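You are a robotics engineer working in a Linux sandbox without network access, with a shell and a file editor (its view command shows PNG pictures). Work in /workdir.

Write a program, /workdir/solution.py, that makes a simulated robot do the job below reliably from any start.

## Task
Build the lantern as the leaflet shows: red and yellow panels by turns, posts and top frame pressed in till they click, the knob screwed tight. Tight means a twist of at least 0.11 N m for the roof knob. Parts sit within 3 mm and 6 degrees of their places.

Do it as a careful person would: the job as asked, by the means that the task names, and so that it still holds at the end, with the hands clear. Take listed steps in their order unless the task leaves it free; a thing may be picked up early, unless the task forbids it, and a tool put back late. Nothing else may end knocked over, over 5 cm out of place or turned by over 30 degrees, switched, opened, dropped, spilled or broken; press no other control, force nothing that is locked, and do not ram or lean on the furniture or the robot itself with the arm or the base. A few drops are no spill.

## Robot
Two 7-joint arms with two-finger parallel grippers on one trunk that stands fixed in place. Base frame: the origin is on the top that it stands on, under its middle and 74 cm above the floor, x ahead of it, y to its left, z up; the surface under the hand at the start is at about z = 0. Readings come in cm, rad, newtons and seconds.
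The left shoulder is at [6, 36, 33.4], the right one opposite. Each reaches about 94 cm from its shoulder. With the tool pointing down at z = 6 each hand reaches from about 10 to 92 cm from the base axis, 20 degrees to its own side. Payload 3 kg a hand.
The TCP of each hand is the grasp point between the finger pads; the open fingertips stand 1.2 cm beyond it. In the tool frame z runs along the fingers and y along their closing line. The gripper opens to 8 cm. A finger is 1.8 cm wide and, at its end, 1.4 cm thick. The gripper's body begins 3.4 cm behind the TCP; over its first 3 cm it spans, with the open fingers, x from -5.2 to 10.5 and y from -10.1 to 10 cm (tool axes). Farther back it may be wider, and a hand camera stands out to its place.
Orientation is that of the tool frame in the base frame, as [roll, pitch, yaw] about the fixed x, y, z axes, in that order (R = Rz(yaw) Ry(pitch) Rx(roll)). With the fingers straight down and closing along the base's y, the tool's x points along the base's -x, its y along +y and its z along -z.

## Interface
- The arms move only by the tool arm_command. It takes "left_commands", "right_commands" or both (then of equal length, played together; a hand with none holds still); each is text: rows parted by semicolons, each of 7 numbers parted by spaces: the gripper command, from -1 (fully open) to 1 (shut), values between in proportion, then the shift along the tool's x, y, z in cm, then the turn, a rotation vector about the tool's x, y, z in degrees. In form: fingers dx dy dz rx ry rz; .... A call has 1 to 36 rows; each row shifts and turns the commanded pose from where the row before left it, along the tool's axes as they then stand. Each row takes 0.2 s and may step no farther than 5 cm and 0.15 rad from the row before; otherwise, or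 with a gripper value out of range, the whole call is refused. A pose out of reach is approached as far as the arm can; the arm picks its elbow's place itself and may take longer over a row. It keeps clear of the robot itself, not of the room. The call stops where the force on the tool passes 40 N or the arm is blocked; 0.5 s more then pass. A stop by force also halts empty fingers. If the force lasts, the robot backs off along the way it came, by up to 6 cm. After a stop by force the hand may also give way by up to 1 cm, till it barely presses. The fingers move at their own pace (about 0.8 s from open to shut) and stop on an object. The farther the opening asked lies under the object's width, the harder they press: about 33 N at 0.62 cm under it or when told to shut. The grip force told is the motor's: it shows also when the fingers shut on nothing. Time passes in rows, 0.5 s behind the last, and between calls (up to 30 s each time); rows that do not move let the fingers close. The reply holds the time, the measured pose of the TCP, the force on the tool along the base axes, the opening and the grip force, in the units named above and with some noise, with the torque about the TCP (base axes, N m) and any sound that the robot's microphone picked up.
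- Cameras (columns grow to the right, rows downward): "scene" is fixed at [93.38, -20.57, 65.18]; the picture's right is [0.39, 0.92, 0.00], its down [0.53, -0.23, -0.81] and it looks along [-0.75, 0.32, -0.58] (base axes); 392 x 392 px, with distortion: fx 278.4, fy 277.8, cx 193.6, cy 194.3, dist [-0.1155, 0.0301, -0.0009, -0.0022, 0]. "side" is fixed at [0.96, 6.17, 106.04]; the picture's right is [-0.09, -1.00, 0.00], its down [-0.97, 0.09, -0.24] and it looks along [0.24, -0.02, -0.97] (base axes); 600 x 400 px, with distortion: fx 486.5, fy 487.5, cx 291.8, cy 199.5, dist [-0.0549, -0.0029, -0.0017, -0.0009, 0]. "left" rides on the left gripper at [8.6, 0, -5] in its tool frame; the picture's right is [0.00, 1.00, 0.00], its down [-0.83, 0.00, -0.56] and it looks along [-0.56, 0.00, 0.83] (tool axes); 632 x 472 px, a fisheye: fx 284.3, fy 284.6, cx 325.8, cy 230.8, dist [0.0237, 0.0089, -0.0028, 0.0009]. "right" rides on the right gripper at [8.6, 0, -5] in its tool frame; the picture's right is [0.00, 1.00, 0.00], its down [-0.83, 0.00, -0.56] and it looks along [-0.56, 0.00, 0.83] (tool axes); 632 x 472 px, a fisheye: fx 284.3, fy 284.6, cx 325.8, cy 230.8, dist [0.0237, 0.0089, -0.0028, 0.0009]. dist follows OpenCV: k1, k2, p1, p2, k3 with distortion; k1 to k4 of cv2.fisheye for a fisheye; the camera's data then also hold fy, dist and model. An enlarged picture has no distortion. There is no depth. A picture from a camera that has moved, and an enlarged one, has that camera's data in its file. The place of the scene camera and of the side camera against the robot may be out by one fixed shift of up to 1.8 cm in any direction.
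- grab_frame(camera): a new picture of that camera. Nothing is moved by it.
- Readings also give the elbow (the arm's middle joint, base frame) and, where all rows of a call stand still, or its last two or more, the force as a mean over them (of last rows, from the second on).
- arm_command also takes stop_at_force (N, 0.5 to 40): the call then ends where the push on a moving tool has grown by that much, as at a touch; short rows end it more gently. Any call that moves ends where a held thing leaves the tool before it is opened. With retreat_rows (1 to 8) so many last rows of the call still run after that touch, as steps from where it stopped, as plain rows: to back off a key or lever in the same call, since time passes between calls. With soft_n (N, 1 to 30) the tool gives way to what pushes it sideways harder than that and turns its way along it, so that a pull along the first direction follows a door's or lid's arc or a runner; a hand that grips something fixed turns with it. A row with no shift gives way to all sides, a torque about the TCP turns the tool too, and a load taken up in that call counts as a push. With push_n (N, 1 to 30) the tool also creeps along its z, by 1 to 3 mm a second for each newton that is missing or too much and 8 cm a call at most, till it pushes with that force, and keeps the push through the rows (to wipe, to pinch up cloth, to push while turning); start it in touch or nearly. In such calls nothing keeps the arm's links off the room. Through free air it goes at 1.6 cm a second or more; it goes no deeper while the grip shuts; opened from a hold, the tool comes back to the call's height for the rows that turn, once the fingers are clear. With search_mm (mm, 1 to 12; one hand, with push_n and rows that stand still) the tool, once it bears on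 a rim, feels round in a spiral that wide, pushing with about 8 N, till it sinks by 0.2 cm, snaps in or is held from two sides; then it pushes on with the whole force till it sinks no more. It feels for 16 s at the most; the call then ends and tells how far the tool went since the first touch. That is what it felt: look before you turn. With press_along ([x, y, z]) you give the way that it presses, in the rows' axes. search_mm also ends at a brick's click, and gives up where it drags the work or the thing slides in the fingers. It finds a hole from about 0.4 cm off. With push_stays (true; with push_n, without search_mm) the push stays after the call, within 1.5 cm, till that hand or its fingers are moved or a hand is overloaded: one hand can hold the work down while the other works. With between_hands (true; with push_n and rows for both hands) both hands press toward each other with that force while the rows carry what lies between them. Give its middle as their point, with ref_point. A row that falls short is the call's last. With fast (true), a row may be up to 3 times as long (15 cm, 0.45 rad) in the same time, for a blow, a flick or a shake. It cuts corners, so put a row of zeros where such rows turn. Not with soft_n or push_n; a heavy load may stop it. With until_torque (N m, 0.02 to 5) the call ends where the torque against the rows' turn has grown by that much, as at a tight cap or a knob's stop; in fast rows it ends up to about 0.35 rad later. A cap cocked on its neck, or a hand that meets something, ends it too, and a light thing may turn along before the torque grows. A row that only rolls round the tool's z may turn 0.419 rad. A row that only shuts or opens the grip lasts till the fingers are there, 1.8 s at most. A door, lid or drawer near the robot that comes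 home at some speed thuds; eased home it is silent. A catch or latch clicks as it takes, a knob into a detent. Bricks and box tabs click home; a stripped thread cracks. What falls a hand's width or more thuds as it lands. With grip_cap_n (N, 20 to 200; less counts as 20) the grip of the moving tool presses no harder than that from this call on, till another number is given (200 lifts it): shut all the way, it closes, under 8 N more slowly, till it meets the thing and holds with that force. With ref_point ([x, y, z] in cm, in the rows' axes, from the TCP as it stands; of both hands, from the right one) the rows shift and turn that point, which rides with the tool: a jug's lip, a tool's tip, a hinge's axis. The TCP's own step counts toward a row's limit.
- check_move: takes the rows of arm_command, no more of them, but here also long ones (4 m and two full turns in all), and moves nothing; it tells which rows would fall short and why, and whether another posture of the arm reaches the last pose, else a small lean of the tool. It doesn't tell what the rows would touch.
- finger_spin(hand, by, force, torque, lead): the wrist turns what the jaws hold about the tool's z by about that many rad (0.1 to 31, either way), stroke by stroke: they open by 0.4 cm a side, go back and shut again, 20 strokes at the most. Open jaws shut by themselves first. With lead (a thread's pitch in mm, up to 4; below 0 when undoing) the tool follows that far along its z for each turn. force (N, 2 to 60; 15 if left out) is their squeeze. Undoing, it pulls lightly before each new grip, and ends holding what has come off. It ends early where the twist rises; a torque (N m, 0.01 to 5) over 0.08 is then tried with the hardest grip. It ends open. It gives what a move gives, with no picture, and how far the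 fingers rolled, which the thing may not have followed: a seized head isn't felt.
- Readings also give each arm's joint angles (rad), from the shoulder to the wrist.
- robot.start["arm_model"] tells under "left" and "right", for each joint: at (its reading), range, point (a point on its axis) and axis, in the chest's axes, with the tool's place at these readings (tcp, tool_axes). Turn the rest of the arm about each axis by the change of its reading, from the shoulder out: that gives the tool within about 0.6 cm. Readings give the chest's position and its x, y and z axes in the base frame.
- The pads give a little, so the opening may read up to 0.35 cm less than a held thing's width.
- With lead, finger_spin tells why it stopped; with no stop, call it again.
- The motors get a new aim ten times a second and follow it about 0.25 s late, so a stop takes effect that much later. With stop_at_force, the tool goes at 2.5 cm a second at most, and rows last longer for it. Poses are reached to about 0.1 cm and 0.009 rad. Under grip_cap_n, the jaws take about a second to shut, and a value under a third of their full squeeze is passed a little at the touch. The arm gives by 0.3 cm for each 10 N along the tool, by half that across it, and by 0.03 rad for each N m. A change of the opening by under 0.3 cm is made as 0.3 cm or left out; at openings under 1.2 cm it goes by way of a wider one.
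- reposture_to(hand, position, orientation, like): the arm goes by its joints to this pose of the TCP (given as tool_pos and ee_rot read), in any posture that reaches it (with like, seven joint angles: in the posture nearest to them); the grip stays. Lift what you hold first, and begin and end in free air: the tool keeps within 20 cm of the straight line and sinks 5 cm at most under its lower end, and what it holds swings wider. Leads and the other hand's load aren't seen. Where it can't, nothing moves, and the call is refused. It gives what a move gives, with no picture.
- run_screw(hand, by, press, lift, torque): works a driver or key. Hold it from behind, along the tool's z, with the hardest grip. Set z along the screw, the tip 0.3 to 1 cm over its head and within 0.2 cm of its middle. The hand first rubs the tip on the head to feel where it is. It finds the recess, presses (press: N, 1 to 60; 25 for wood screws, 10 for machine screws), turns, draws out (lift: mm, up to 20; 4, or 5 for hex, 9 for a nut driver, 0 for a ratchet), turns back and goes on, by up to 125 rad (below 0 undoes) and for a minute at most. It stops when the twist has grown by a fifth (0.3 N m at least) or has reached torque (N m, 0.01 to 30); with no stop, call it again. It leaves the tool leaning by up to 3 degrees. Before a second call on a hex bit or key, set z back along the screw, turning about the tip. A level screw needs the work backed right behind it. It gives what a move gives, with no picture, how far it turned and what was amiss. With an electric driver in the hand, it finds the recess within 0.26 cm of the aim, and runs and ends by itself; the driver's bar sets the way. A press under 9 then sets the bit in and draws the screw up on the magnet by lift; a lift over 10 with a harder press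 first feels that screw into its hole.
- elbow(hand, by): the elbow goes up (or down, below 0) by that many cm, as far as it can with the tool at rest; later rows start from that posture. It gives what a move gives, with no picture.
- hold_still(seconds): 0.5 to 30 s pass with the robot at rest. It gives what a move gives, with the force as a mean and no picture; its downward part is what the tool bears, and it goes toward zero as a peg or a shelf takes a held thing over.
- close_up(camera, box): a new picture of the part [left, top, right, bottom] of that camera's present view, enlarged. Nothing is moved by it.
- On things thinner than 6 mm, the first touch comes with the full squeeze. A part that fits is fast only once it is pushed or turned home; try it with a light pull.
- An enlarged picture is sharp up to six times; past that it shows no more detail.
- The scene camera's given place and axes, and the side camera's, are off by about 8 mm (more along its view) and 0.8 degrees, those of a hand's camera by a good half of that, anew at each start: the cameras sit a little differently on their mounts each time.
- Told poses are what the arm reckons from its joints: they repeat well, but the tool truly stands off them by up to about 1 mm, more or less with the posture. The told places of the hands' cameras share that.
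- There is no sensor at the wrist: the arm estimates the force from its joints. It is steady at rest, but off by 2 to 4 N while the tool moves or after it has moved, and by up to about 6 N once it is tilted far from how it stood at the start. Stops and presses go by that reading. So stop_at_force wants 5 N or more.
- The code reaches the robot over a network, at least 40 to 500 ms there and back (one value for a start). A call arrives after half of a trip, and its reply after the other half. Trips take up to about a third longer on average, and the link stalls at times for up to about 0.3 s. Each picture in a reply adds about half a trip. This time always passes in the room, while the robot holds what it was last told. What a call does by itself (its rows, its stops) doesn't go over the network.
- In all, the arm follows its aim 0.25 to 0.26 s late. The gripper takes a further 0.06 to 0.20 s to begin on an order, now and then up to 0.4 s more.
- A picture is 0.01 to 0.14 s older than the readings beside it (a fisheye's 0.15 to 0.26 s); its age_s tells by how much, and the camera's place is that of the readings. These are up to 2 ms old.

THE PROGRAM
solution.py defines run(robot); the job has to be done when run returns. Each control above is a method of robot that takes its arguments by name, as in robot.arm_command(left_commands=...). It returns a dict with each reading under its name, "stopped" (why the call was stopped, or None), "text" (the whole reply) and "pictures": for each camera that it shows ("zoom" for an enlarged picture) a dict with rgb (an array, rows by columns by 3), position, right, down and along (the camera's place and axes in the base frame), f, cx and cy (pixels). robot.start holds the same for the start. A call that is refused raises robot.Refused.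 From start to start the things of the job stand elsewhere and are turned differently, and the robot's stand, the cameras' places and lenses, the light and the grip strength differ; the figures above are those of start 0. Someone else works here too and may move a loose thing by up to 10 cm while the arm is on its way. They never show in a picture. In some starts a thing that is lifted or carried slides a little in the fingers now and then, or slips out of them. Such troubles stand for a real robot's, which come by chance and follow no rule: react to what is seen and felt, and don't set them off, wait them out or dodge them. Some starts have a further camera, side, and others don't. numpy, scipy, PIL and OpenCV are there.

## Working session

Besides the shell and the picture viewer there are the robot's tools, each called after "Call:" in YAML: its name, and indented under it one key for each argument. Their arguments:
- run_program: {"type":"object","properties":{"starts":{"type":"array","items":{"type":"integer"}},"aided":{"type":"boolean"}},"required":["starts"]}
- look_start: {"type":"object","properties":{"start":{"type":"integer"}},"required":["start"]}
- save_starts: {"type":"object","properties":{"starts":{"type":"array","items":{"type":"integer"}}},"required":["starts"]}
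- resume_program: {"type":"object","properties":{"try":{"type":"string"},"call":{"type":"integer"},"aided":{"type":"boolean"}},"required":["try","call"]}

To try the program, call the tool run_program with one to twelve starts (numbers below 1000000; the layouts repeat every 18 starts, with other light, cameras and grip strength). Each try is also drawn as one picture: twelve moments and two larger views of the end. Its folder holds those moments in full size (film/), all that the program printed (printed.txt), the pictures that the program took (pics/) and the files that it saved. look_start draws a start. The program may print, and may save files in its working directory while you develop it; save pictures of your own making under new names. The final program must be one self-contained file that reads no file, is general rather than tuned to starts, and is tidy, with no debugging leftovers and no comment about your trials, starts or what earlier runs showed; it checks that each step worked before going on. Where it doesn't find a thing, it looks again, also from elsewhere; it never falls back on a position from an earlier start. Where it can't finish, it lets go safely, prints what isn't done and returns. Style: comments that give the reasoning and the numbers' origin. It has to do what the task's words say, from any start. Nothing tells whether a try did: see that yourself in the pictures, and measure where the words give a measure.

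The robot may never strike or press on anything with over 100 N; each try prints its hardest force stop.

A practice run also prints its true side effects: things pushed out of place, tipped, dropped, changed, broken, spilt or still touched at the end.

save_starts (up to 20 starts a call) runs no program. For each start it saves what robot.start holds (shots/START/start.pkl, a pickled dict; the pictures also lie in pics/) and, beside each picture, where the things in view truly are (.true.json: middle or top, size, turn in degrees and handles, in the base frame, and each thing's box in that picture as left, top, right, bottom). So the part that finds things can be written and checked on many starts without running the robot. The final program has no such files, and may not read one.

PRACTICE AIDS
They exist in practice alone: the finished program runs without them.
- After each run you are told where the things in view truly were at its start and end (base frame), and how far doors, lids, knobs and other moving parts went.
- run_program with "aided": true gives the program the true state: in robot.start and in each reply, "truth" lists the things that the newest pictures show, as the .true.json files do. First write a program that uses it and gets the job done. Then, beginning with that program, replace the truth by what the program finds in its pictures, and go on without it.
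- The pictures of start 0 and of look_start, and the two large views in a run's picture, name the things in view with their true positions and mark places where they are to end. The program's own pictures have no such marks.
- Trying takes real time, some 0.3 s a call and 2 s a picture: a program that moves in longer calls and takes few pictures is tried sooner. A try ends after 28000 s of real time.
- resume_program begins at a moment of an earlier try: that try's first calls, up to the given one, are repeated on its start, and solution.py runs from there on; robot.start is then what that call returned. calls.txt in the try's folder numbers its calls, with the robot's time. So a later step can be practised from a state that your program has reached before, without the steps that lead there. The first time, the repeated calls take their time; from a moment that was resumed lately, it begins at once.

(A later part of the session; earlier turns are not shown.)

```bash
cd /workdir; for r in runs/055_*; do echo "#### $r $(tail -1 $r/log.txt | cut -c1-5)"; grep -E "@\*|LEANING|pushed [0-9]|===== (top|roof|knob)" $r/log.txt | sed -E 's/ (None|\[[^]]*\]) F (None|\[[^]]*\]) w [^ ]+//' | cut -c1-120 | awk '/===== top/{f=1} f' ; done | head -330
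```

```text
#### runs/055_start162 2954 
2064 ===== top frame (34.86 25.94 0.60 T0.0 y28.7) 1548.4 call 2423
2110       @* arm_ 1616.5 P[-1 -1 -1  0 -2 -1] seen 012345 B[31.2, 5.3] y-92 t0
2111       @* arm_ 1618.1 P[ 0 -2 -2  0 -4 -2] seen 012345 B[31.2, 5.3] y-92 t0
2114 ===== roof (31.18 -16.65 0.60 T0.0 y3.1) 1623.4 call 2480
2154 ===== knob (16.67 -21.40 1.88 t90.0 h-98 y82) 1672.0 call 2521
2230 ===== knob (40.00 54.00 0.29 T20.0 y179.1) 1763.2 call 2570
2264       @* arm_ 1810.9 P[ 0 -2 -2  0 -4 -3] seen 012345 B[31.2, 5.3] y-92 t0
2282       @* arm_ 1826.7 P[ 0 -2 -3  0 -5 -3] seen 012345 B[31.2, 5.3] y-92 t0
2303       @* arm_ 1843.2 P[ 0 -2 -3  0 -5 -4] seen 012345 B[31.2, 5.3] y-92 t0
2324       @* arm_ 1863.4 P[ 0 -3 -4  0 -5 -5] seen 012345 B[31.2, 5.3] y-92 t0
2330       @* arm_ 1873.1 P[ 0 -3 -4 +5 -5 -5] seen 012345 B[31.2, 5.3] y-92 t0
2347       @* arm_ 1884.1 P[ 0 -4 -5 +5 -5 -5] seen 012345 B[31.2, 5.3] y-92 t0
2364       @* arm_ 1899.9 P[ 0 -5 -5 +5 -5 -5] seen 012345 B[31.3, 5.3] y-92 t0
2412       @* arm_ 1946.8 P[-2 -5 -5 +5 -5 -5] seen 012345 B[31.3, 5.3] y-93 t0
2466       @* arm_ 1989.6 P[-3 -5 -5 +5 -5 -5] seen 012345 B[31.3, 5.3] y-93 t0
2508       @* arm_ 2019.0 P[-4 -5 -5 +5 -5 -5] seen 012345 B[31.3, 5.4] y-92 t0
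2520       @* arm_ 2022.6 P[-5 -5 -5 +5 -5 -5] seen 012345 B[31.3, 5.4] y-91 t0
2578 LEANING {0: 4.5, 1: -4.75, 2: 4.5, 3: 4.5, 5: 5.0, 4: 4.75}
2592       @* arm_ 2120.9 P[-5 -5 -7 +5 -5 -5] seen 012345 B[31.3, 5.4] y-90 t0
2592   pushed 1 0 0.005 [ 0.028 -0.022  0.011  0.003  0.003  0.011] [ 0.6  3.6 -2.9]
2593       @* arm_ 2121.7 P[-5 -5 +1 +5 -5 -5] seen 012345 B[31.3, 5.4] y-90 t0
2625       @* arm_ 2146.3 P[-5 -5 +1  0 -5 -5] seen 012345 B[31.3, 5.4] y-90 t0
2625   pushed 0 0 0.027 [ 0.004 -0.029 -0.004  0.    -0.001 -0.001] [ 0.6  1.3 -4.3]
2645       @* arm_ 2176.2 P[-5 -5 +1  0 -7 -5] seen 012345 B[31.3, 5.4] y-90 t0
2646       @* arm_ 2177.0 P[-5 -5 +1  0 -8 -5] seen 012345 B[31.3, 5.4] y-90 t0
2647       @* arm_ 2177.8 P[-5 -5 +1  0 -9 -5] seen 012345 B[31.3, 5.4] y-90 t0
2647   pushed 1 0 0.007 [ 0.007 -0.022 -0.006  0.003 -0.002  0.002] [-5.2 -1.2 -2. ]
2648       @* arm_ 2178.6 P[-5 -5 +1  0 -5 -5] seen 012345 B[31.3, 5.4] y-90 t0
2662       @* arm_ 2195.7 P[-5 -5 +1  0 -5 -7] seen 012345 B[31.3, 5.4] y-90 t0
2663       @* arm_ 2196.5 P[-5 -5 +1  0 -5 -8] seen 012345 B[31.3, 5.4] y-90 t0
2664   pushed 1 0 -0.032 [-0.018 -0.026  0.001 -0.001 -0.005 -0.001] [-4.3 -6.8 -2. ]
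2665       @* arm_ 2198.1 P[-5 -5 +1  0 -5 +3] seen 012345 B[31.3, 5.4] y-90 t0
2678       @* arm_ 2214.8 P[-7 -5 +1  0 -5 +3] seen 012345 B[31.3, 5.4] y-90 t0
2679       @* arm_ 2215.6 P[-8 -5 +1  0 -5 +3] seen 012345 B[31.3, 5.4] y-90 t0
2679   pushed 1 0 -0.027 [ 0.009 -0.026  0.033  0.002  0.    -0.002] [-0.7 -3.3 -0.9]
2680       @* arm_ 2216.4 P[-5 -5 +1  0 -5 +3] seen 012345 B[31.3, 5.4] y-90 t0
2728 LEANING {0: -1.25, 1: 0.0, 2: 4.5, 3: -3.25, 5: 5.0, 4: 4.75}
2741       @* arm_ 2301.2 P[-5 -5 +1  0 -7 +3] seen 012345 B[31.3, 5.4] y-90 t0
2742       @* arm_ 2302.0 P[-5 -5 +1  0 -8 +3] seen 012345 B[31.3, 5.4] y-90 t0
2743   pushed 1 1 0.014 [ 0.015  0.005 -0.009  0.001 -0.005  0.001] [-5.4 -1.6  1.3]
2743       @* arm_ 2303.6 P[-5 -5 +1  0 -5 +3] seen 012345 B[31.3, 5.4] y-90 t0
2757       @* arm_ 2327.4 P[-5 -5 +1  0 -5 -1] seen 012345 B[31.3, 5.4] y-90 t0
2757   pushed 0 0 -0.025 [ 0.007 -0.033 -0.046 -0.005 -0.002  0.002] [-3.3 -2.3 -3.7]
2770       @* arm_ 2348.2 P[-8 -5 +1  0 -5 -1] seen 012345 B[31.3, 5.4] y-90 t0
2772       @* arm_ 2349.8 P[-9 -5 +1  0 -5 -1] seen 012345 B[31.3, 5.4] y-90 t0
2772   pushed 1 1 -0.043 [ 0.096  0.005 -0.029  0.002 -0.001 -0.001] [-2.7 -4.4 -4. ]
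2772       @* arm_ 2350.7 P[+5 -5 +1  0 -5 -1] seen 012345 B[31.3, 5.4] y-90 t0
2815 LEANING {0: -1.25, 1: 0.0, 2: 4.5, 3: 0.75, 4: -4.75, 5: 4.75}
2826       @* arm_ 2430.3 P[+5 -5 +1  0 -7 -1] seen 012345 B[31.3, 5.4] y-90 t0
2828       @* arm_ 2431.1 P[+5 -5 +1  0 -8 -1] seen 012345 B[31.3, 5.4] y-90 t0
2828   pushed 1 2 0.004 [ 0.004 -0.055  0.053 -0.008  0.001 -0.007] [-6.3 -3.1 -0.2]
2829       @* arm_ 2431.9 P[+5 -5 +1  0 +2 -1] seen 012345 B[31.3, 5.4] y-90 t0
2844       @* arm_ 2450.1 P[ 0 -5 +1  0 +2 -1] seen 012345 B[31.3, 5.4] y-90 t0
2845   pushed 0 0 -0.021 [-0.043 -0.049  0.041 -0.004 -0.004 -0.001] [-3.  -1.3 -3.9]
2856       @* arm_ 2466.4 P[ 0 -6 +1  0 +2 -1] seen 012345 B[31.3, 5.4] y-90 t0
2857       @* arm_ 2467.2 P[ 0 -7 +1  0 +2 -1] seen 012345 B[31.3, 5.4] y-90 t0
2857   pushed 1 0 -0.009 [ 0.008 -0.052  0.041  0.001 -0.003 -0.001] [-0.4 -1.4 -1.9]
2858       @* arm_ 2468.0 P[ 0 +3 +1  0 +2 -1] seen 012345 B[31.3, 5.4] y-90 t0
2894 LEANING {0: -1.25, 5: -3.5, 1: 0.0, 2: -2.0, 3: 0.75, 4: -0.25}
2905       @* arm_ 2536.7 P[ 0 -1 +1  0 +2 -1] seen 012345 B[31.3, 5.4] y-90 t0
2905   pushed 0 0 0.029 [-0.029 -0.028  0.003  0.001 -0.001 -0.001] [-3.8 -0.1 -4. ]
2951 LEANING {0: -1.25, 1: 0.0, 2: -2.0, 3: 0.75, 4: -0.25, 5: 1.25}
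#### runs/055_start164 1719 
 824 ===== top frame (40.02 20.92 0.60 T0.0 y28.4) 1081.8 call 773
 873       @* arm_ 1144.9 P[ 0 +1 -2 +2 -3 -3] seen 012345 B[36.4, 0.6] y-87 t0
 876       @* arm_ 1146.6 P[ 0 +1 +2 +3 -3 -3] seen 2345 B[36.4, 0.7] y-87 t0
 880       @* arm_ 1149.3 P[ 0 +4 +3 +3 -3 -3] seen 012345 B[36.4, 0.8] y-87 t0
 882 ===== roof (35.51 -21.28 0.60 T0.0 y3.5) 1152.7 call 817
 916 ===== roof (35.33 -21.49 0.00 T0.0 y0.0) 1197.2 call 846
 960       @* arm_ 1245.8 P[ 0 +4 +3 +4 -3 -3] seen 012345 B[36.4, 0.8] y-87 t0
 966 ===== knob (20.30 -25.11 1.88 t90.0 h58 y-122) 1252.2 call 885
1055 ===== knob (40.62 46.92 1.28 t90.0 h-60 y120) 1350.6 call 940
1128 ===== knob (40.00 48.00 0.29 T20.0 y-165.0) 1430.1 call 983
1184       @* arm_ 1487.1 P[ 0 +4 +3 +4 -4 -3] seen 012345 B[36.4, 0.8] y-87 t0
1214       @* arm_ 1510.5 P[ 0 +5 +4 +5 -5 -4] seen 012345 B[36.4, 0.8] y-87 t0
1237       @* arm_ 1528.4 P[ 0 +5 +5 +5 -5 -5] seen 012345 B[36.4, 0.8] y-87 t0
1481 LEANING {0: -4.75, 1: -4.75, 2: 4.75, 3: 4.75, 4: -0.25, 5: -4.75}
1495       @* arm_ 1786.5 P[ 0 +5  0 +5 -5 -5] seen 012345 B[36.5, 0.9] y-85 t0
1495   pushed 0 0 -0.021 [ 0.068 -0.009  0.003  0.007  0.    -0.006] [0.2 0.3 0.2]
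1498       @* arm_ 1789.4 P[ 0 +5 +4 +5 -5 -5] seen 012345 B[36.5, 0.9] y-85 t0
1515       @* arm_ 1819.6 P[ 0 +5 +4  0 -5 -5] seen 012345 B[36.5, 0.9] y-85 t0
1515   pushed 0 0 -0.018 [ 0.076  0.075  0.025  0.002 -0.003  0.003] [-2.3  0.9  2.7]
1529       @* arm_ 1846.1 P[ 0 +5 +4  0 -7 -5] seen 012345 B[36.5, 0.9] y-85 t0
1530       @* arm_ 1847.0 P[ 0 +5 +4  0 -8 -5] seen 012345 B[36.5, 0.9] y-85 t0
1530   pushed 1 0 0.015 [ 0.012  0.036  0.1   -0.004 -0.003  0.001] [-6.6  2.   4.9]
1531       @* arm_ 1848.7 P[ 0 +5 +4  0 +1 -5] seen 012345 B[36.5, 0.9] y-85 t0
1546       @* arm_ 1877.6 P[ 0 +5 +4  0 +1 -7] seen 012345 B[36.5, 0.9] y-85 t0
1546   pushed 1 0 -0.028 [-0.035 -0.015  0.067 -0.004 -0.004 -0.007] [-1.8 -4.   0.5]
1547       @* arm_ 1878.6 P[ 0 +5 +4  0 +2 -5] seen 012345 B[36.5, 0.9] y-85 t0
1557       @* arm_ 1900.2 P[ 0  0 +4  0 +2 -5] seen 012345 B[36.5, 0.9] y-85 t0
1557   pushed 0 0 -0.021 [ 0.021 -0.001 -0.006 -0.002  0.001 -0.008] [-0.9  0.3  0.6]
1600 LEANING {0: -4.5, 1: 0.0, 2: -1.75, 3: 5.0, 4: -0.25, 5: -0.25}
1610       @* arm_ 1988.3 P[ 0  0 -1  0 +2 -5] seen 012345 B[36.5, 0.9] y-85 t0
1610   pushed 0 1 -0.003 [-0.028  0.017  0.015 -0.003 -0.003 -0.001] [0.1 0.2 0.2]
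1626       @* arm_ 2011.0 P[ 0  0 -1  0 +2 -7] seen 012345 B[36.5, 0.9] y-85 t0
1627       @* arm_ 2012.0 P[ 0  0 -1  0 +2 -8] seen 012345 B[36.5, 0.9] y-85 t0
1627   pushed 1 1 -0.034 [ 0.004 -0.039 -0.013 -0.     0.002 -0.002] [-0.4 -4.9  1.4]
1629       @* arm_ 2012.9 P[ 0  0 -1  0 +2 -5] seen 012345 B[36.5, 0.9] y-85 t0
1668 LEANING {0: 1.0, 1: 0.0, 2: -2.0, 3: 4.75, 4: -0.25, 5: 0.0}
1677       @* arm_ 2090.5 P[ 0  0 -1  0 +2 -7] seen 012345 B[36.5, 0.9] y-85 t0
1678       @* arm_ 2091.4 P[ 0  0 -1  0 +2 -8] seen 012345 B[36.5, 0.9] y-85 t0
1678   pushed 1 2 -0.023 [ 0.023 -0.036  0.028 -0.002 -0.009 -0.003] [-0.6 -6.1  0. ]
1679       @* arm_ 2092.5 P[ 0  0 -1  0 +2  0] seen 012345 B[36.5, 0.9] y-85 t0
1717 LEANING {0: 1.0, 1: 0.0, 2: -2.0, 3: 0.25, 4: -0.25, 5: 0.0}
#### runs/055_start168 1644 
 901 ===== top frame (39.79 20.96 0.60 T0.0 y30.7) 1037.2 call 930
 939 ===== top frame (39.60 21.12 0.00 T0.0 y0.0) 1082.7 call 962
1002       @* arm_ 1151.0 P[-2  0 -3 +4 -2 -1] seen 012345 B[35.7, 0.7] y-85 t0
1006 ===== roof (35.99 -21.25 0.60 T0.0 y-9.2) 1156.5 call 1020
1070 ===== knob (20.74 -25.84 1.88 t90.0 h125 y-55) 1221.2 call 1066
1152 ===== knob (37.00 -27.00 0.75 T10.0 y180.0) 1309.5 call 1116
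1201       @* arm_ 1364.7 P[-2  0 -3 +4 -3 -1] seen 012345 B[35.8, 0.7] y-85 t0
1225       @* arm_ 1380.3 P[-2  0 -4 +5 -3 -1] seen 012345 B[35.8, 0.7] y-85 t0
1248       @* arm_ 1396.3 P[-2  0 -5 +5 -4 -1] seen 012345 B[35.8, 0.7] y-85 t0
1266       @* arm_ 1414.9 P[-2  0 -5 +5 -5 -1] seen 012345 B[35.8, 0.8] y-85 t0
1271       @* arm_ 1423.2 P[-3  0 -5 +5 -5 -1] seen 012345 B[35.8, 0.8] y-85 t0
1321       @* arm_ 1463.7 P[-4  0 -5 +5 -5 -1] seen 012345 B[35.8, 0.8] y-85 t0
1339       @* arm_ 1481.9 P[-5  0 -5 +5 -5 -1] seen 012345 B[35.8, 0.9] y-85 t0
1424       @* arm_ 1546.6 P[-5  0 -5 +5 -5  0] seen 012345 B[35.8, 0.9] y-84 t0
1479 LEANING {0: 4.5, 1: -4.75, 2: 5.0, 3: -0.25, 4: 4.25, 5: 0.0}
1489       @* arm_ 1625.2 P[-5  0 -7 +5 -5  0] seen 012345 B[35.7, 0.8] y-83 t0
1490       @* arm_ 1625.9 P[-5  0 -8 +5 -5  0] seen 012345 B[35.7, 0.8] y-83 t0
1490   pushed 1 0 -0.025 [-0.012  0.031  0.032  0.001  0.001 -0.   ] [-1.9  3.8  3.3]
1490       @* arm_ 1626.7 P[-5  0  0 +5 -5  0] seen 012345 B[35.7, 0.8] y-83 t0
1505       @* arm_ 1641.8 P[-5  0  0 +1 -5  0] seen 012345 B[35.7, 0.8] y-83 t0
1505   pushed 0 0 -0.02 [ 0.014  0.036  0.04   0.003 -0.002  0.004] [-2.9  1.6  0.9]
1506       @* arm_ 1644.5 P[-5  0  0  0 -5  0] seen 012345 B[35.7, 0.8] y-83 t0
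1519       @* arm_ 1666.2 P[-5  0  0  0 -7  0] seen 012345 B[35.7, 0.8] y-83 t0
1519       @* arm_ 1667.0 P[-5  0  0  0 -8  0] seen 012345 B[35.7, 0.8] y-83 t0
1519   pushed 1 0 0.016 [ 0.013  0.027  0.016  0.001 -0.003  0.007] [-5.   2.7  4.4]
1520       @* arm_ 1667.7 P[-5  0  0  0 +2  0] seen 012345 B[35.7, 0.8] y-83 t0
1531       @* arm_ 1688.6 P[-7  0  0  0 +2  0] seen 012345 B[35.7, 0.8] y-83 t0
1532       @* arm_ 1689.4 P[-8  0  0  0 +2  0] seen 012345 B[35.7, 0.8] y-83 t0
1532   pushed 1 0 0.026 [ 0.008  0.039 -0.041  0.003 -0.001 -0.004] [ 2.7 -3.3  5. ]
1533       @* arm_ 1690.9 P[+5  0  0  0 +2  0] seen 012345 B[35.7, 0.8] y-83 t0
1576 LEANING {0: 0.0, 1: -0.25, 2: -2.5, 3: -0.25, 4: -4.5, 5: 0.0}
1588       @* arm_ 1770.0 P[+5  0  0  0 -2  0] seen 012345 B[35.7, 0.8] y-83 t0
1588   pushed 0 0 0.054 [ 0.055 -0.001 -0.009 -0.001 -0.003  0.001] [-4.3  4.8 -0.2]
1602       @* arm_ 1795.5 P[ 0  0  0  0 -2  0] seen 012345 B[35.7, 0.8] y-83 t0
1602   pushed 0 0 0.002 [ 0.008  0.009  0.02   0.005 -0.002 -0.001] [0.4 1.1 1.3]
1641 LEANING {0: 0.0, 1: -0.25, 2: 2.25, 3: 0.0, 4: 0.5, 5: 0.0}
#### runs/055_start171 2309 
 955 ===== top frame (34.85 25.97 0.60 T0.0 y29.7) 1160.0 call 833
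1020       @* arm_ 1227.7 P[-5 -4 -2 +1 -3  0] seen 012345 B[27.4, 6.0] y-88 t0
1021       @* hold 1228.8 P[-5 -4 -2 +2 -3  0] seen 012345 B[27.3, 6.0] y-88 t0
1025 ===== roof (31.02 -17.40 0.60 T0.0 y2.0) 1233.1 call 888
1083       @* arm_ 1287.0 P[-5 -4 -2 +2 -4  0] seen 012345 B[27.3, 6.0] y-88 t0
1087 ===== knob (17.27 -19.42 1.88 t90.0 h122 y-58) 1291.3 call 932
1178 ===== knob (40.00 54.00 0.15 T10.0 y-150.0) 1378.9 call 982
1254       @* arm_ 1455.0 P[-5 -4 -2 +3 -4  0] seen 012345 B[27.3, 5.9] y-88 t0
1272       @* arm_ 1471.9 P[-5 -5 -3 +3 -5  0] seen 012345 B[27.3, 5.9] y-88 t0
1290       @* arm_ 1489.1 P[-5 -5 -3 +4 -5  0] seen 012345 B[27.3, 5.9] y-88 t0
1316       @* arm_ 1507.7 P[-5 -5 -4 +4 -5  0] seen 012345 B[27.3, 5.9] y-88 t0
1318       @* arm_ 1509.1 P[-5 -5 -4 +5 -5  0] seen 012345 B[27.3, 5.9] y-88 t0
1351       @* arm_ 1542.4 P[-5 -5 -5 +5 -5  0] seen 012345 B[27.3, 5.9] y-88 t0
1606 LEANING {0: 4.75, 1: -4.75, 2: 5.0, 3: 0.0, 4: 5.0, 5: 4.75}
1619       @* arm_ 1765.4 P[-5 -5 -6 +5 -5  0] seen 012345 B[27.2, 5.8] y-85 t0
1620       @* arm_ 1766.3 P[-5 -5 -8 +5 -5  0] seen 012345 B[27.2, 5.8] y-85 t0
1620   pushed 1 0 0.018 [-0.017 -0.012  0.038  0.    -0.001  0.001] [-3.9  0.8  1.2]
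1621       @* arm_ 1767.9 P[-5 -5  0 +5 -5  0] seen 012345 B[27.2, 5.8] y-85 t0
1644       @* arm_ 1792.8 P[-5 -5  0 +1 -5  0] seen 012345 B[27.2, 5.8] y-85 t0
1644   pushed 0 0 0.002 [ 0.015  0.008 -0.022 -0.001  0.005 -0.001] [-3.9 -1.   0.7]
1646       @* arm_ 1795.6 P[-5 -5  0 +4 -5  0] seen 012345 B[27.2, 5.8] y-85 t0
1660       @* arm_ 1820.9 P[-5 -5  0 +4 -6  0] seen 012345 B[27.2, 5.8] y-85 t0
1661       @* arm_ 1821.7 P[-5 -5  0 +4 -7  0] seen 012345 B[27.2, 5.8] y-85 t0
1661   pushed 1 0 0.011 [ 0.01   0.011 -0.032  0.008 -0.    -0.001] [-7.3 -0.1  3. ]
1662       @* arm_ 1822.6 P[-5 -5  0 +5 -5  0] seen 012345 B[27.2, 5.8] y-85 t0
1675       @* arm_ 1844.2 P[-7 -5  0 +5 -5  0] seen 012345 B[27.2, 5.8] y-85 t0
1676       @* arm_ 1845.0 P[-8 -5  0 +5 -5  0] seen 012345 B[27.2, 5.8] y-85 t0
1676   pushed 1 0 -0.046 [ 0.03  -0.035  0.015  0.004 -0.002  0.008] [ 1.  -1.8  0.5]
1677       @* arm_ 1846.8 P[ 0 -5  0 +5 -5  0] seen 012345 B[27.2, 5.8] y-85 t0
1687       @* arm_ 1862.7 P[ 0 -7  0 +5 -5  0] seen 012345 B[27.2, 5.8] y-85 t0
1688       @* arm_ 1863.7 P[ 0 -8  0 +5 -5  0] seen 012345 B[27.2, 5.8] y-85 t0
1688   pushed 1 0 -0.019 [ 0.019  0.004  0.018  0.    -0.002 -0.004] [1.2 0.7 3. ]
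1689       @* arm_ 1864.6 P[-5 +4  0 +5 -5  0] seen 012345 B[27.1, 5.8] y-85 t0
1727 LEANING {0: -0.25, 1: -4.75, 2: 4.75, 3: 0.0, 4: 5.0, 5: -3.75}
1780       @* arm_ 1959.0 P[-5 +4  0 -1 -5  0] seen 012345 B[27.1, 5.8] y-85 t0
1780   pushed 0 1 -0.016 [-0.045 -0.012 -0.08  -0.001 -0.002 -0.001] [-4.5 -1.5  1.3]
1782       @* arm_ 1961.8 P[-5 +4  0 +4 -5  0] seen 012345 B[27.1, 5.8] y-85 t0
1803       @* arm_ 1987.9 P[-5 +4  0 +4 -7  0] seen 012345 B[27.1, 5.8] y-85 t0
1804       @* arm_ 1988.7 P[-5 +4  0 +4 -8  0] seen 012345 B[27.1, 5.8] y-85 t0
1804   pushed 1 1 -0.014 [-0.01  -0.045  0.076  0.     0.004  0.003] [-5.8 -1.1 -0.2]
1805       @* arm_ 1989.6 P[-5 +4  0 +4 +5  0] seen 012345 B[27.1, 5.8] y-85 t0
1816       @* arm_ 2012.7 P[-7 +4  0 +5 +5  0] seen 012345 B[27.1, 5.8] y-85 t0
1818       @* arm_ 2013.5 P[-9 +4  0 +5 +5  0] seen 012345 B[27.1, 5.8] y-85 t0
1818   pushed 1 1 0.004 [-0.021 -0.011  0.018  0.    -0.001 -0.004] [ 3.3 -3.3  2.1]
1818       @* arm_ 2014.4 P[+2 +4  0 +5 +5  0] seen 012345 B[27.1, 5.8] y-84 t0
1827       @* arm_ 2028.5 P[+2 -1  0 +5 +5  0] seen 012345 B[27.1, 5.8] y-84 t0
1827   pushed 0 0 0.023 [-0.024  0.017 -0.047  0.002 -0.    -0.001] [-1.7 -1.3  0.6]
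1868 LEANING {0: -0.25, 1: -4.75, 2: -4.5, 3: 0.0, 4: -1.75, 5: 1.0}
1891       @* arm_ 2122.3 P[+2 -1  0  0 +5  0] seen 012345 B[27.1, 5.8] y-84 t0
1891   pushed 0 2 0.056 [ 0.027 -0.049  0.008 -0.001  0.003  0.006] [-3.2 -2.2  0.3]
1893       @* arm_ 2125.2 P[+2 -1  0 +4 +5  0] seen 012345 B[27.1, 5.8] y-84 t0
1957   pushed 0 0 0.023 [ 0.026 -0.027  0.029  0.002  0.001  0.003] [-2.3 -2.3  1.6]
2007 LEANING {0: 0.25, 1: -3.5, 2: -4.75, 3: -0.25, 4: -1.75, 5: 1.25}
2101       @* arm_ 2309.6 P[+2 -1  0 +4 -3  0] seen 012345 B[27.1, 5.8] y-84 t0
2101   pushed 0 1 -0.035 [-0.033 -0.02   0.094 -0.     0.005 -0.002] [-4.9 -0.2 -1.9]
2148 LEANING {0: -0.25, 1: -3.75, 2: 3.5, 3: 0.0, 4: -1.5, 5: 1.0}
2176       @* arm_ 2409.1 P[+2 -1  0 -2 -3  0] seen 012345 B[27.1, 5.8] y-84 t0
2176   pushed 0 3 -0.011 [-0.099 -0.058 -0.023  0.001  0.    -0.006] [-2.6 -0.2  0.3]
2246 LEANING {0: 0.0, 1: 1.5, 2: 3.5, 3: 0.0, 4: -1.5, 5: 1.0}
2258       @* arm_ 2517.8 P[+2 -1  0 -2 -7  0] seen 012345 B[27.1, 5.8] y-84 t0
2259       @* arm_ 2518.7 P[+2 -1  0 -2 -8  0] seen 012345 B[27.1, 5.8] y-84 t0
2259   pushed 1 2 0.01 [ 0.009  0.02  -0.003  0.    -0.002  0.001] [-8.1 -0.7  2.8]
2260       @* arm_ 2520.3 P[+2  0  0 -2 -5  0] seen 012345 B[27.2, 5.9] y-84 t0
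2306 LEANING {0: -0.25, 1: 1.5, 2: 4.75, 3: 0.0, 4: -1.75, 5: -0.25}
#### runs/055_start172 1716 
 815 ===== top frame (33.70 24.37 0.60 T0.0 y10.5) 1028.1 call 710
 870       @* arm_ 1092.7 P[ 0  0  0  0 +4 -3] seen 012345 B[30.7, 4.3] y-85 t0
 878 ===== roof (31.38 -17.53 0.60 T0.0 y4.9) 1100.6 call 761
 984       @* arm_ 1201.6 P[ 0  0  0  0 +5 -3] seen 012345 B[30.7, 4.3] y-85 t0
 988 ===== knob (5.46 -12.38 1.28 t90.0 h-81 y99) 1206.2 call 836
1122 ===== knob (40.00 54.00 0.29 T20.0 y179.1) 1322.2 call 891
1166       @* arm_ 1370.1 P[ 0  0  0  0 +5 -4] seen 012345 B[30.7, 4.3] y-86 t0
1204       @* arm_ 1395.4 P[ 0  0  0  0 +5 -5] seen 012345 B[30.7, 4.3] y-86 t0
1424       @* arm_ 1593.7 P[-1 -1  0  0 +5 -5] seen 012345 B[30.7, 4.3] y-83 t0
1428       @* arm_ 1597.2 P[ 0 -2  0  0 +5 -5] seen 012345 B[30.7, 4.3] y-83 t0
1481 LEANING {0: -0.25, 1: -0.25, 2: -5.0, 3: 4.75, 4: -0.5, 5: 2.0}
1493       @* arm_ 1692.6 P[ 0 -2  0  0 -1 -5] seen 012345 B[30.7, 4.3] y-83 t0
1493   pushed 0 0 0.016 [ 0.021 -0.048  0.082 -0.001  0.001  0.   ] [-1.3  0.1  0.9]
1508       @* arm_ 1715.0 P[ 0 -3  0  0 -1 -8] seen 012345 B[30.7, 4.3] y-83 t0
1510   pushed 1 0 -0.031 [ 0.01  -0.038  0.049  0.     0.002 -0.002] [-1.1 -2.6  0.4]
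1511       @* arm_ 1717.0 P[ 0 -3  0  0 -1 +5] seen 012345 B[30.7, 4.3] y-83 t0
1557 LEANING {0: 0.0, 1: -0.25, 2: 0.75, 3: -4.75, 4: -0.5, 5: 2.5}
1569       @* arm_ 1809.0 P[ 0 -3  0  0 -1 -1] seen 012345 B[30.7, 4.3] y-83 t0
1569   pushed 0 0 0.005 [ 0.018 -0.003  0.04  -0.004 -0.004  0.005] [-0.4  0.1  0.3]
1613 LEANING {0: 0.0, 1: 0.0, 2: 1.0, 3: 1.25, 4: -0.5, 5: 3.0}
1623       @* arm_ 1898.8 P[ 0 -6  0  0 -1 -1] seen 012345 B[30.7, 4.3] y-83 t0
1623   pushed 1 0 -0.023 [ 0.023  0.001  0.065 -0.    -0.003  0.006] [ 0.9 -0.8  0.8]
1624       @* arm_ 1899.7 P[ 0 +3  0  0 -1 -1] seen 012345 B[30.7, 4.3] y-83 t0
1660 LEANING {0: -0.25, 5: -3.0, 1: 0.0, 2: 1.0, 3: 1.25, 4: -0.5}
1670       @* arm_ 1979.2 P[ 0 +2  0  0 -1 -1] seen 012345 B[30.7, 4.3] y-83 t0
1671       @* arm_ 1980.2 P[ 0 -1  0  0 -1 -1] seen 012345 B[30.7, 4.3] y-83 t0
1671   pushed 0 0 0.075 [-0.074 -0.007  0.005 -0.004  0.002 -0.002] [ 0.  -1.   1.7]
1714 LEANING {0: 0.0, 1: 0.0, 2: 1.0, 3: 1.25, 4: -0.5, 5: 0.75}
#### runs/055_start179 2515 
1605 ===== top frame (34.76 16.00 0.60 T0.0 y30.3) 1467.7 call 1575
1644       @* arm_ 1536.3 P[-4 +2  0 -2 -3 -1] seen 012345 B[27.7, -5.8] y-84 t0
1647       @* arm_ 1537.9 P[-4 +3  0  0 -3 -1] seen 012345 B[27.7, -5.7] y-85 t0
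1648       @* hold 1539.1 P[-4 +3  0  0 -3 -2] seen 012345 B[27.7, -5.8] y-85 t0
1648       @* arm_ 1540.3 P[-5 +3  0  0 -4 -2] seen 012345 B[27.7, -5.8] y-84 t0
1650 ===== roof (31.20 -26.56 0.60 T0.0 y-2.3) 1543.7 call 1623
1667 ===== roof (31.16 -26.25 0.55 T0.1 y-1.5) 1568.7 call 1648
1709 ===== knob (16.56 -30.42 1.88 t90.0 h-150 y30) 1641.5 call 1690
1770 ===== knob (46.00 -51.00 0.15 T10.0 y165.0) 1737.0 call 1746
1827       @* arm_ 1815.4 P[-5 +4  0  0 -5 -2] seen 012345 B[27.7, -5.8] y-85 t0
1846       @* arm_ 1833.8 P[-5 +5  0  0 -5 -3] seen 012345 B[27.7, -5.8] y-85 t0
1878       @* arm_ 1868.2 P[-5 +5  0  0 -5 -4] seen 012345 B[27.8, -5.8] y-85 t0
1916       @* arm_ 1902.0 P[-5 +5  0  0 -5 -5] seen 012345 B[27.8, -5.8] y-85 t0
2149 LEANING {0: 0.0, 1: 0.0, 2: 5.0, 3: 4.75, 5: -4.75, 4: 4.75}
2184       @* arm_ 2128.3 P[-5 +5  0  0 -8 -5] seen 012345 B[27.8, -5.9] y-82 t0
2185   pushed 1 0 -0.019 [-0.022  0.016 -0.02  -0.004  0.002 -0.   ] [-3.5 -2.2  4.7]
2186       @* arm_ 2130.5 P[-5 +5  0  0 -5 -5] seen 012345 B[27.8, -5.9] y-82 t0
2215       @* arm_ 2158.4 P[-5 +5  0  0 -5 -7] seen 012345 B[27.8, -5.9] y-82 t0
2216       @* arm_ 2159.3 P[-5 +5  0  0 -5 -8] seen 012345 B[27.8, -5.9] y-82 t0
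2216   pushed 1 0 -0.027 [ 0.007 -0.031 -0.025  0.002 -0.004 -0.003] [-1.9 -6.5  1.8]
2217       @* arm_ 2160.2 P[-5 +5  0  0 -5 -5] seen 012345 B[27.8, -5.9] y-82 t0
2227       @* arm_ 2177.6 P[-5 +2  0  0 -5 -5] seen 012345 B[27.8, -5.9] y-82 t0
2227       @* arm_ 2178.5 P[-5  0  0  0 -5 -5] seen 012345 B[27.8, -5.9] y-82 t0
2227   pushed 0 0 -0.003 [-0.004  0.047  0.047  0.    -0.001  0.007] [ 0.  -1.   2.3]
2240       @* arm_ 2202.2 P[-7  0  0  0 -5 -5] seen 012345 B[27.8, -5.9] y-82 t0
2241   pushed 1 0 -0.031 [ 0.007 -0.034  0.06   0.001  0.     0.001] [ 1.2 -3.6  2.5]
2242       @* arm_ 2204.2 P[+1  0  0  0 -5 -5] seen 012345 B[27.8, -5.9] y-82 t0
2283 LEANING {0: 0.0, 1: 0.0, 2: 5.0, 3: 4.75, 4: -1.5, 5: 0.0}
2294       @* arm_ 2294.8 P[+1  0  0  0 -7 -5] seen 012345 B[27.8, -5.9] y-82 t0
2295       @* arm_ 2295.7 P[+1  0  0  0 -8 -5] seen 012345 B[27.8, -5.9] y-82 t0
2295   pushed 1 1 0.045 [ 0.037  0.061 -0.007 -0.001 -0.005 -0.003] [-5.2 -1.3  2.7]
2296       @* arm_ 2296.6 P[+1  0  0  0  0 -5] seen 012345 B[27.8, -5.9] y-82 t0
2318       @* arm_ 2325.4 P[+1  0  0  0  0 -8] seen 012345 B[27.8, -5.9] y-82 t0
2320       @* arm_ 2327.2 P[+1  0  0  0  0 -9] seen 012345 B[27.8, -5.9] y-82 t0
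2320   pushed 1 1 0.016 [-0.022  0.025  0.017 -0.001  0.005  0.001] [-2.2 -6.8  1.8]
2321       @* arm_ 2328.9 P[+2  0  0  0  0 +5] seen 012345 B[27.8, -5.8] y-82 t0
2364 LEANING {0: 0.0, 1: 0.0, 2: 0.0, 3: -4.5, 4: -1.5, 5: 0.0}
2388       @* arm_ 2443.0 P[+2  0  0  0  0 -1] seen 012345 B[27.8, -5.8] y-82 t0
2388   pushed 0 0 0.014 [ 0.038 -0.     0.058 -0.002 -0.     0.002] [-1.9 -3.2 -1.7]
2390       @* arm_ 2445.9 P[+2  0  0  0  0 +4] seen 012345 B[27.8, -5.8] y-82 t0
2432 LEANING {0: 0.0, 1: -0.25, 2: 0.0, 3: -3.5, 4: -1.5, 5: 0.0}
2468       @* arm_ 2556.7 P[+2  0  0  0  0 -1] seen 012345 B[27.8, -5.8] y-82 t0
2468   pushed 0 1 0.004 [-0.011  0.009 -0.084 -0.001  0.003  0.001] [-1.9 -3.1  0.9]
2513 LEANING {0: 0.0, 1: 0.0, 2: 0.0, 3: 1.25, 4: -1.5, 5: 0.0}
```

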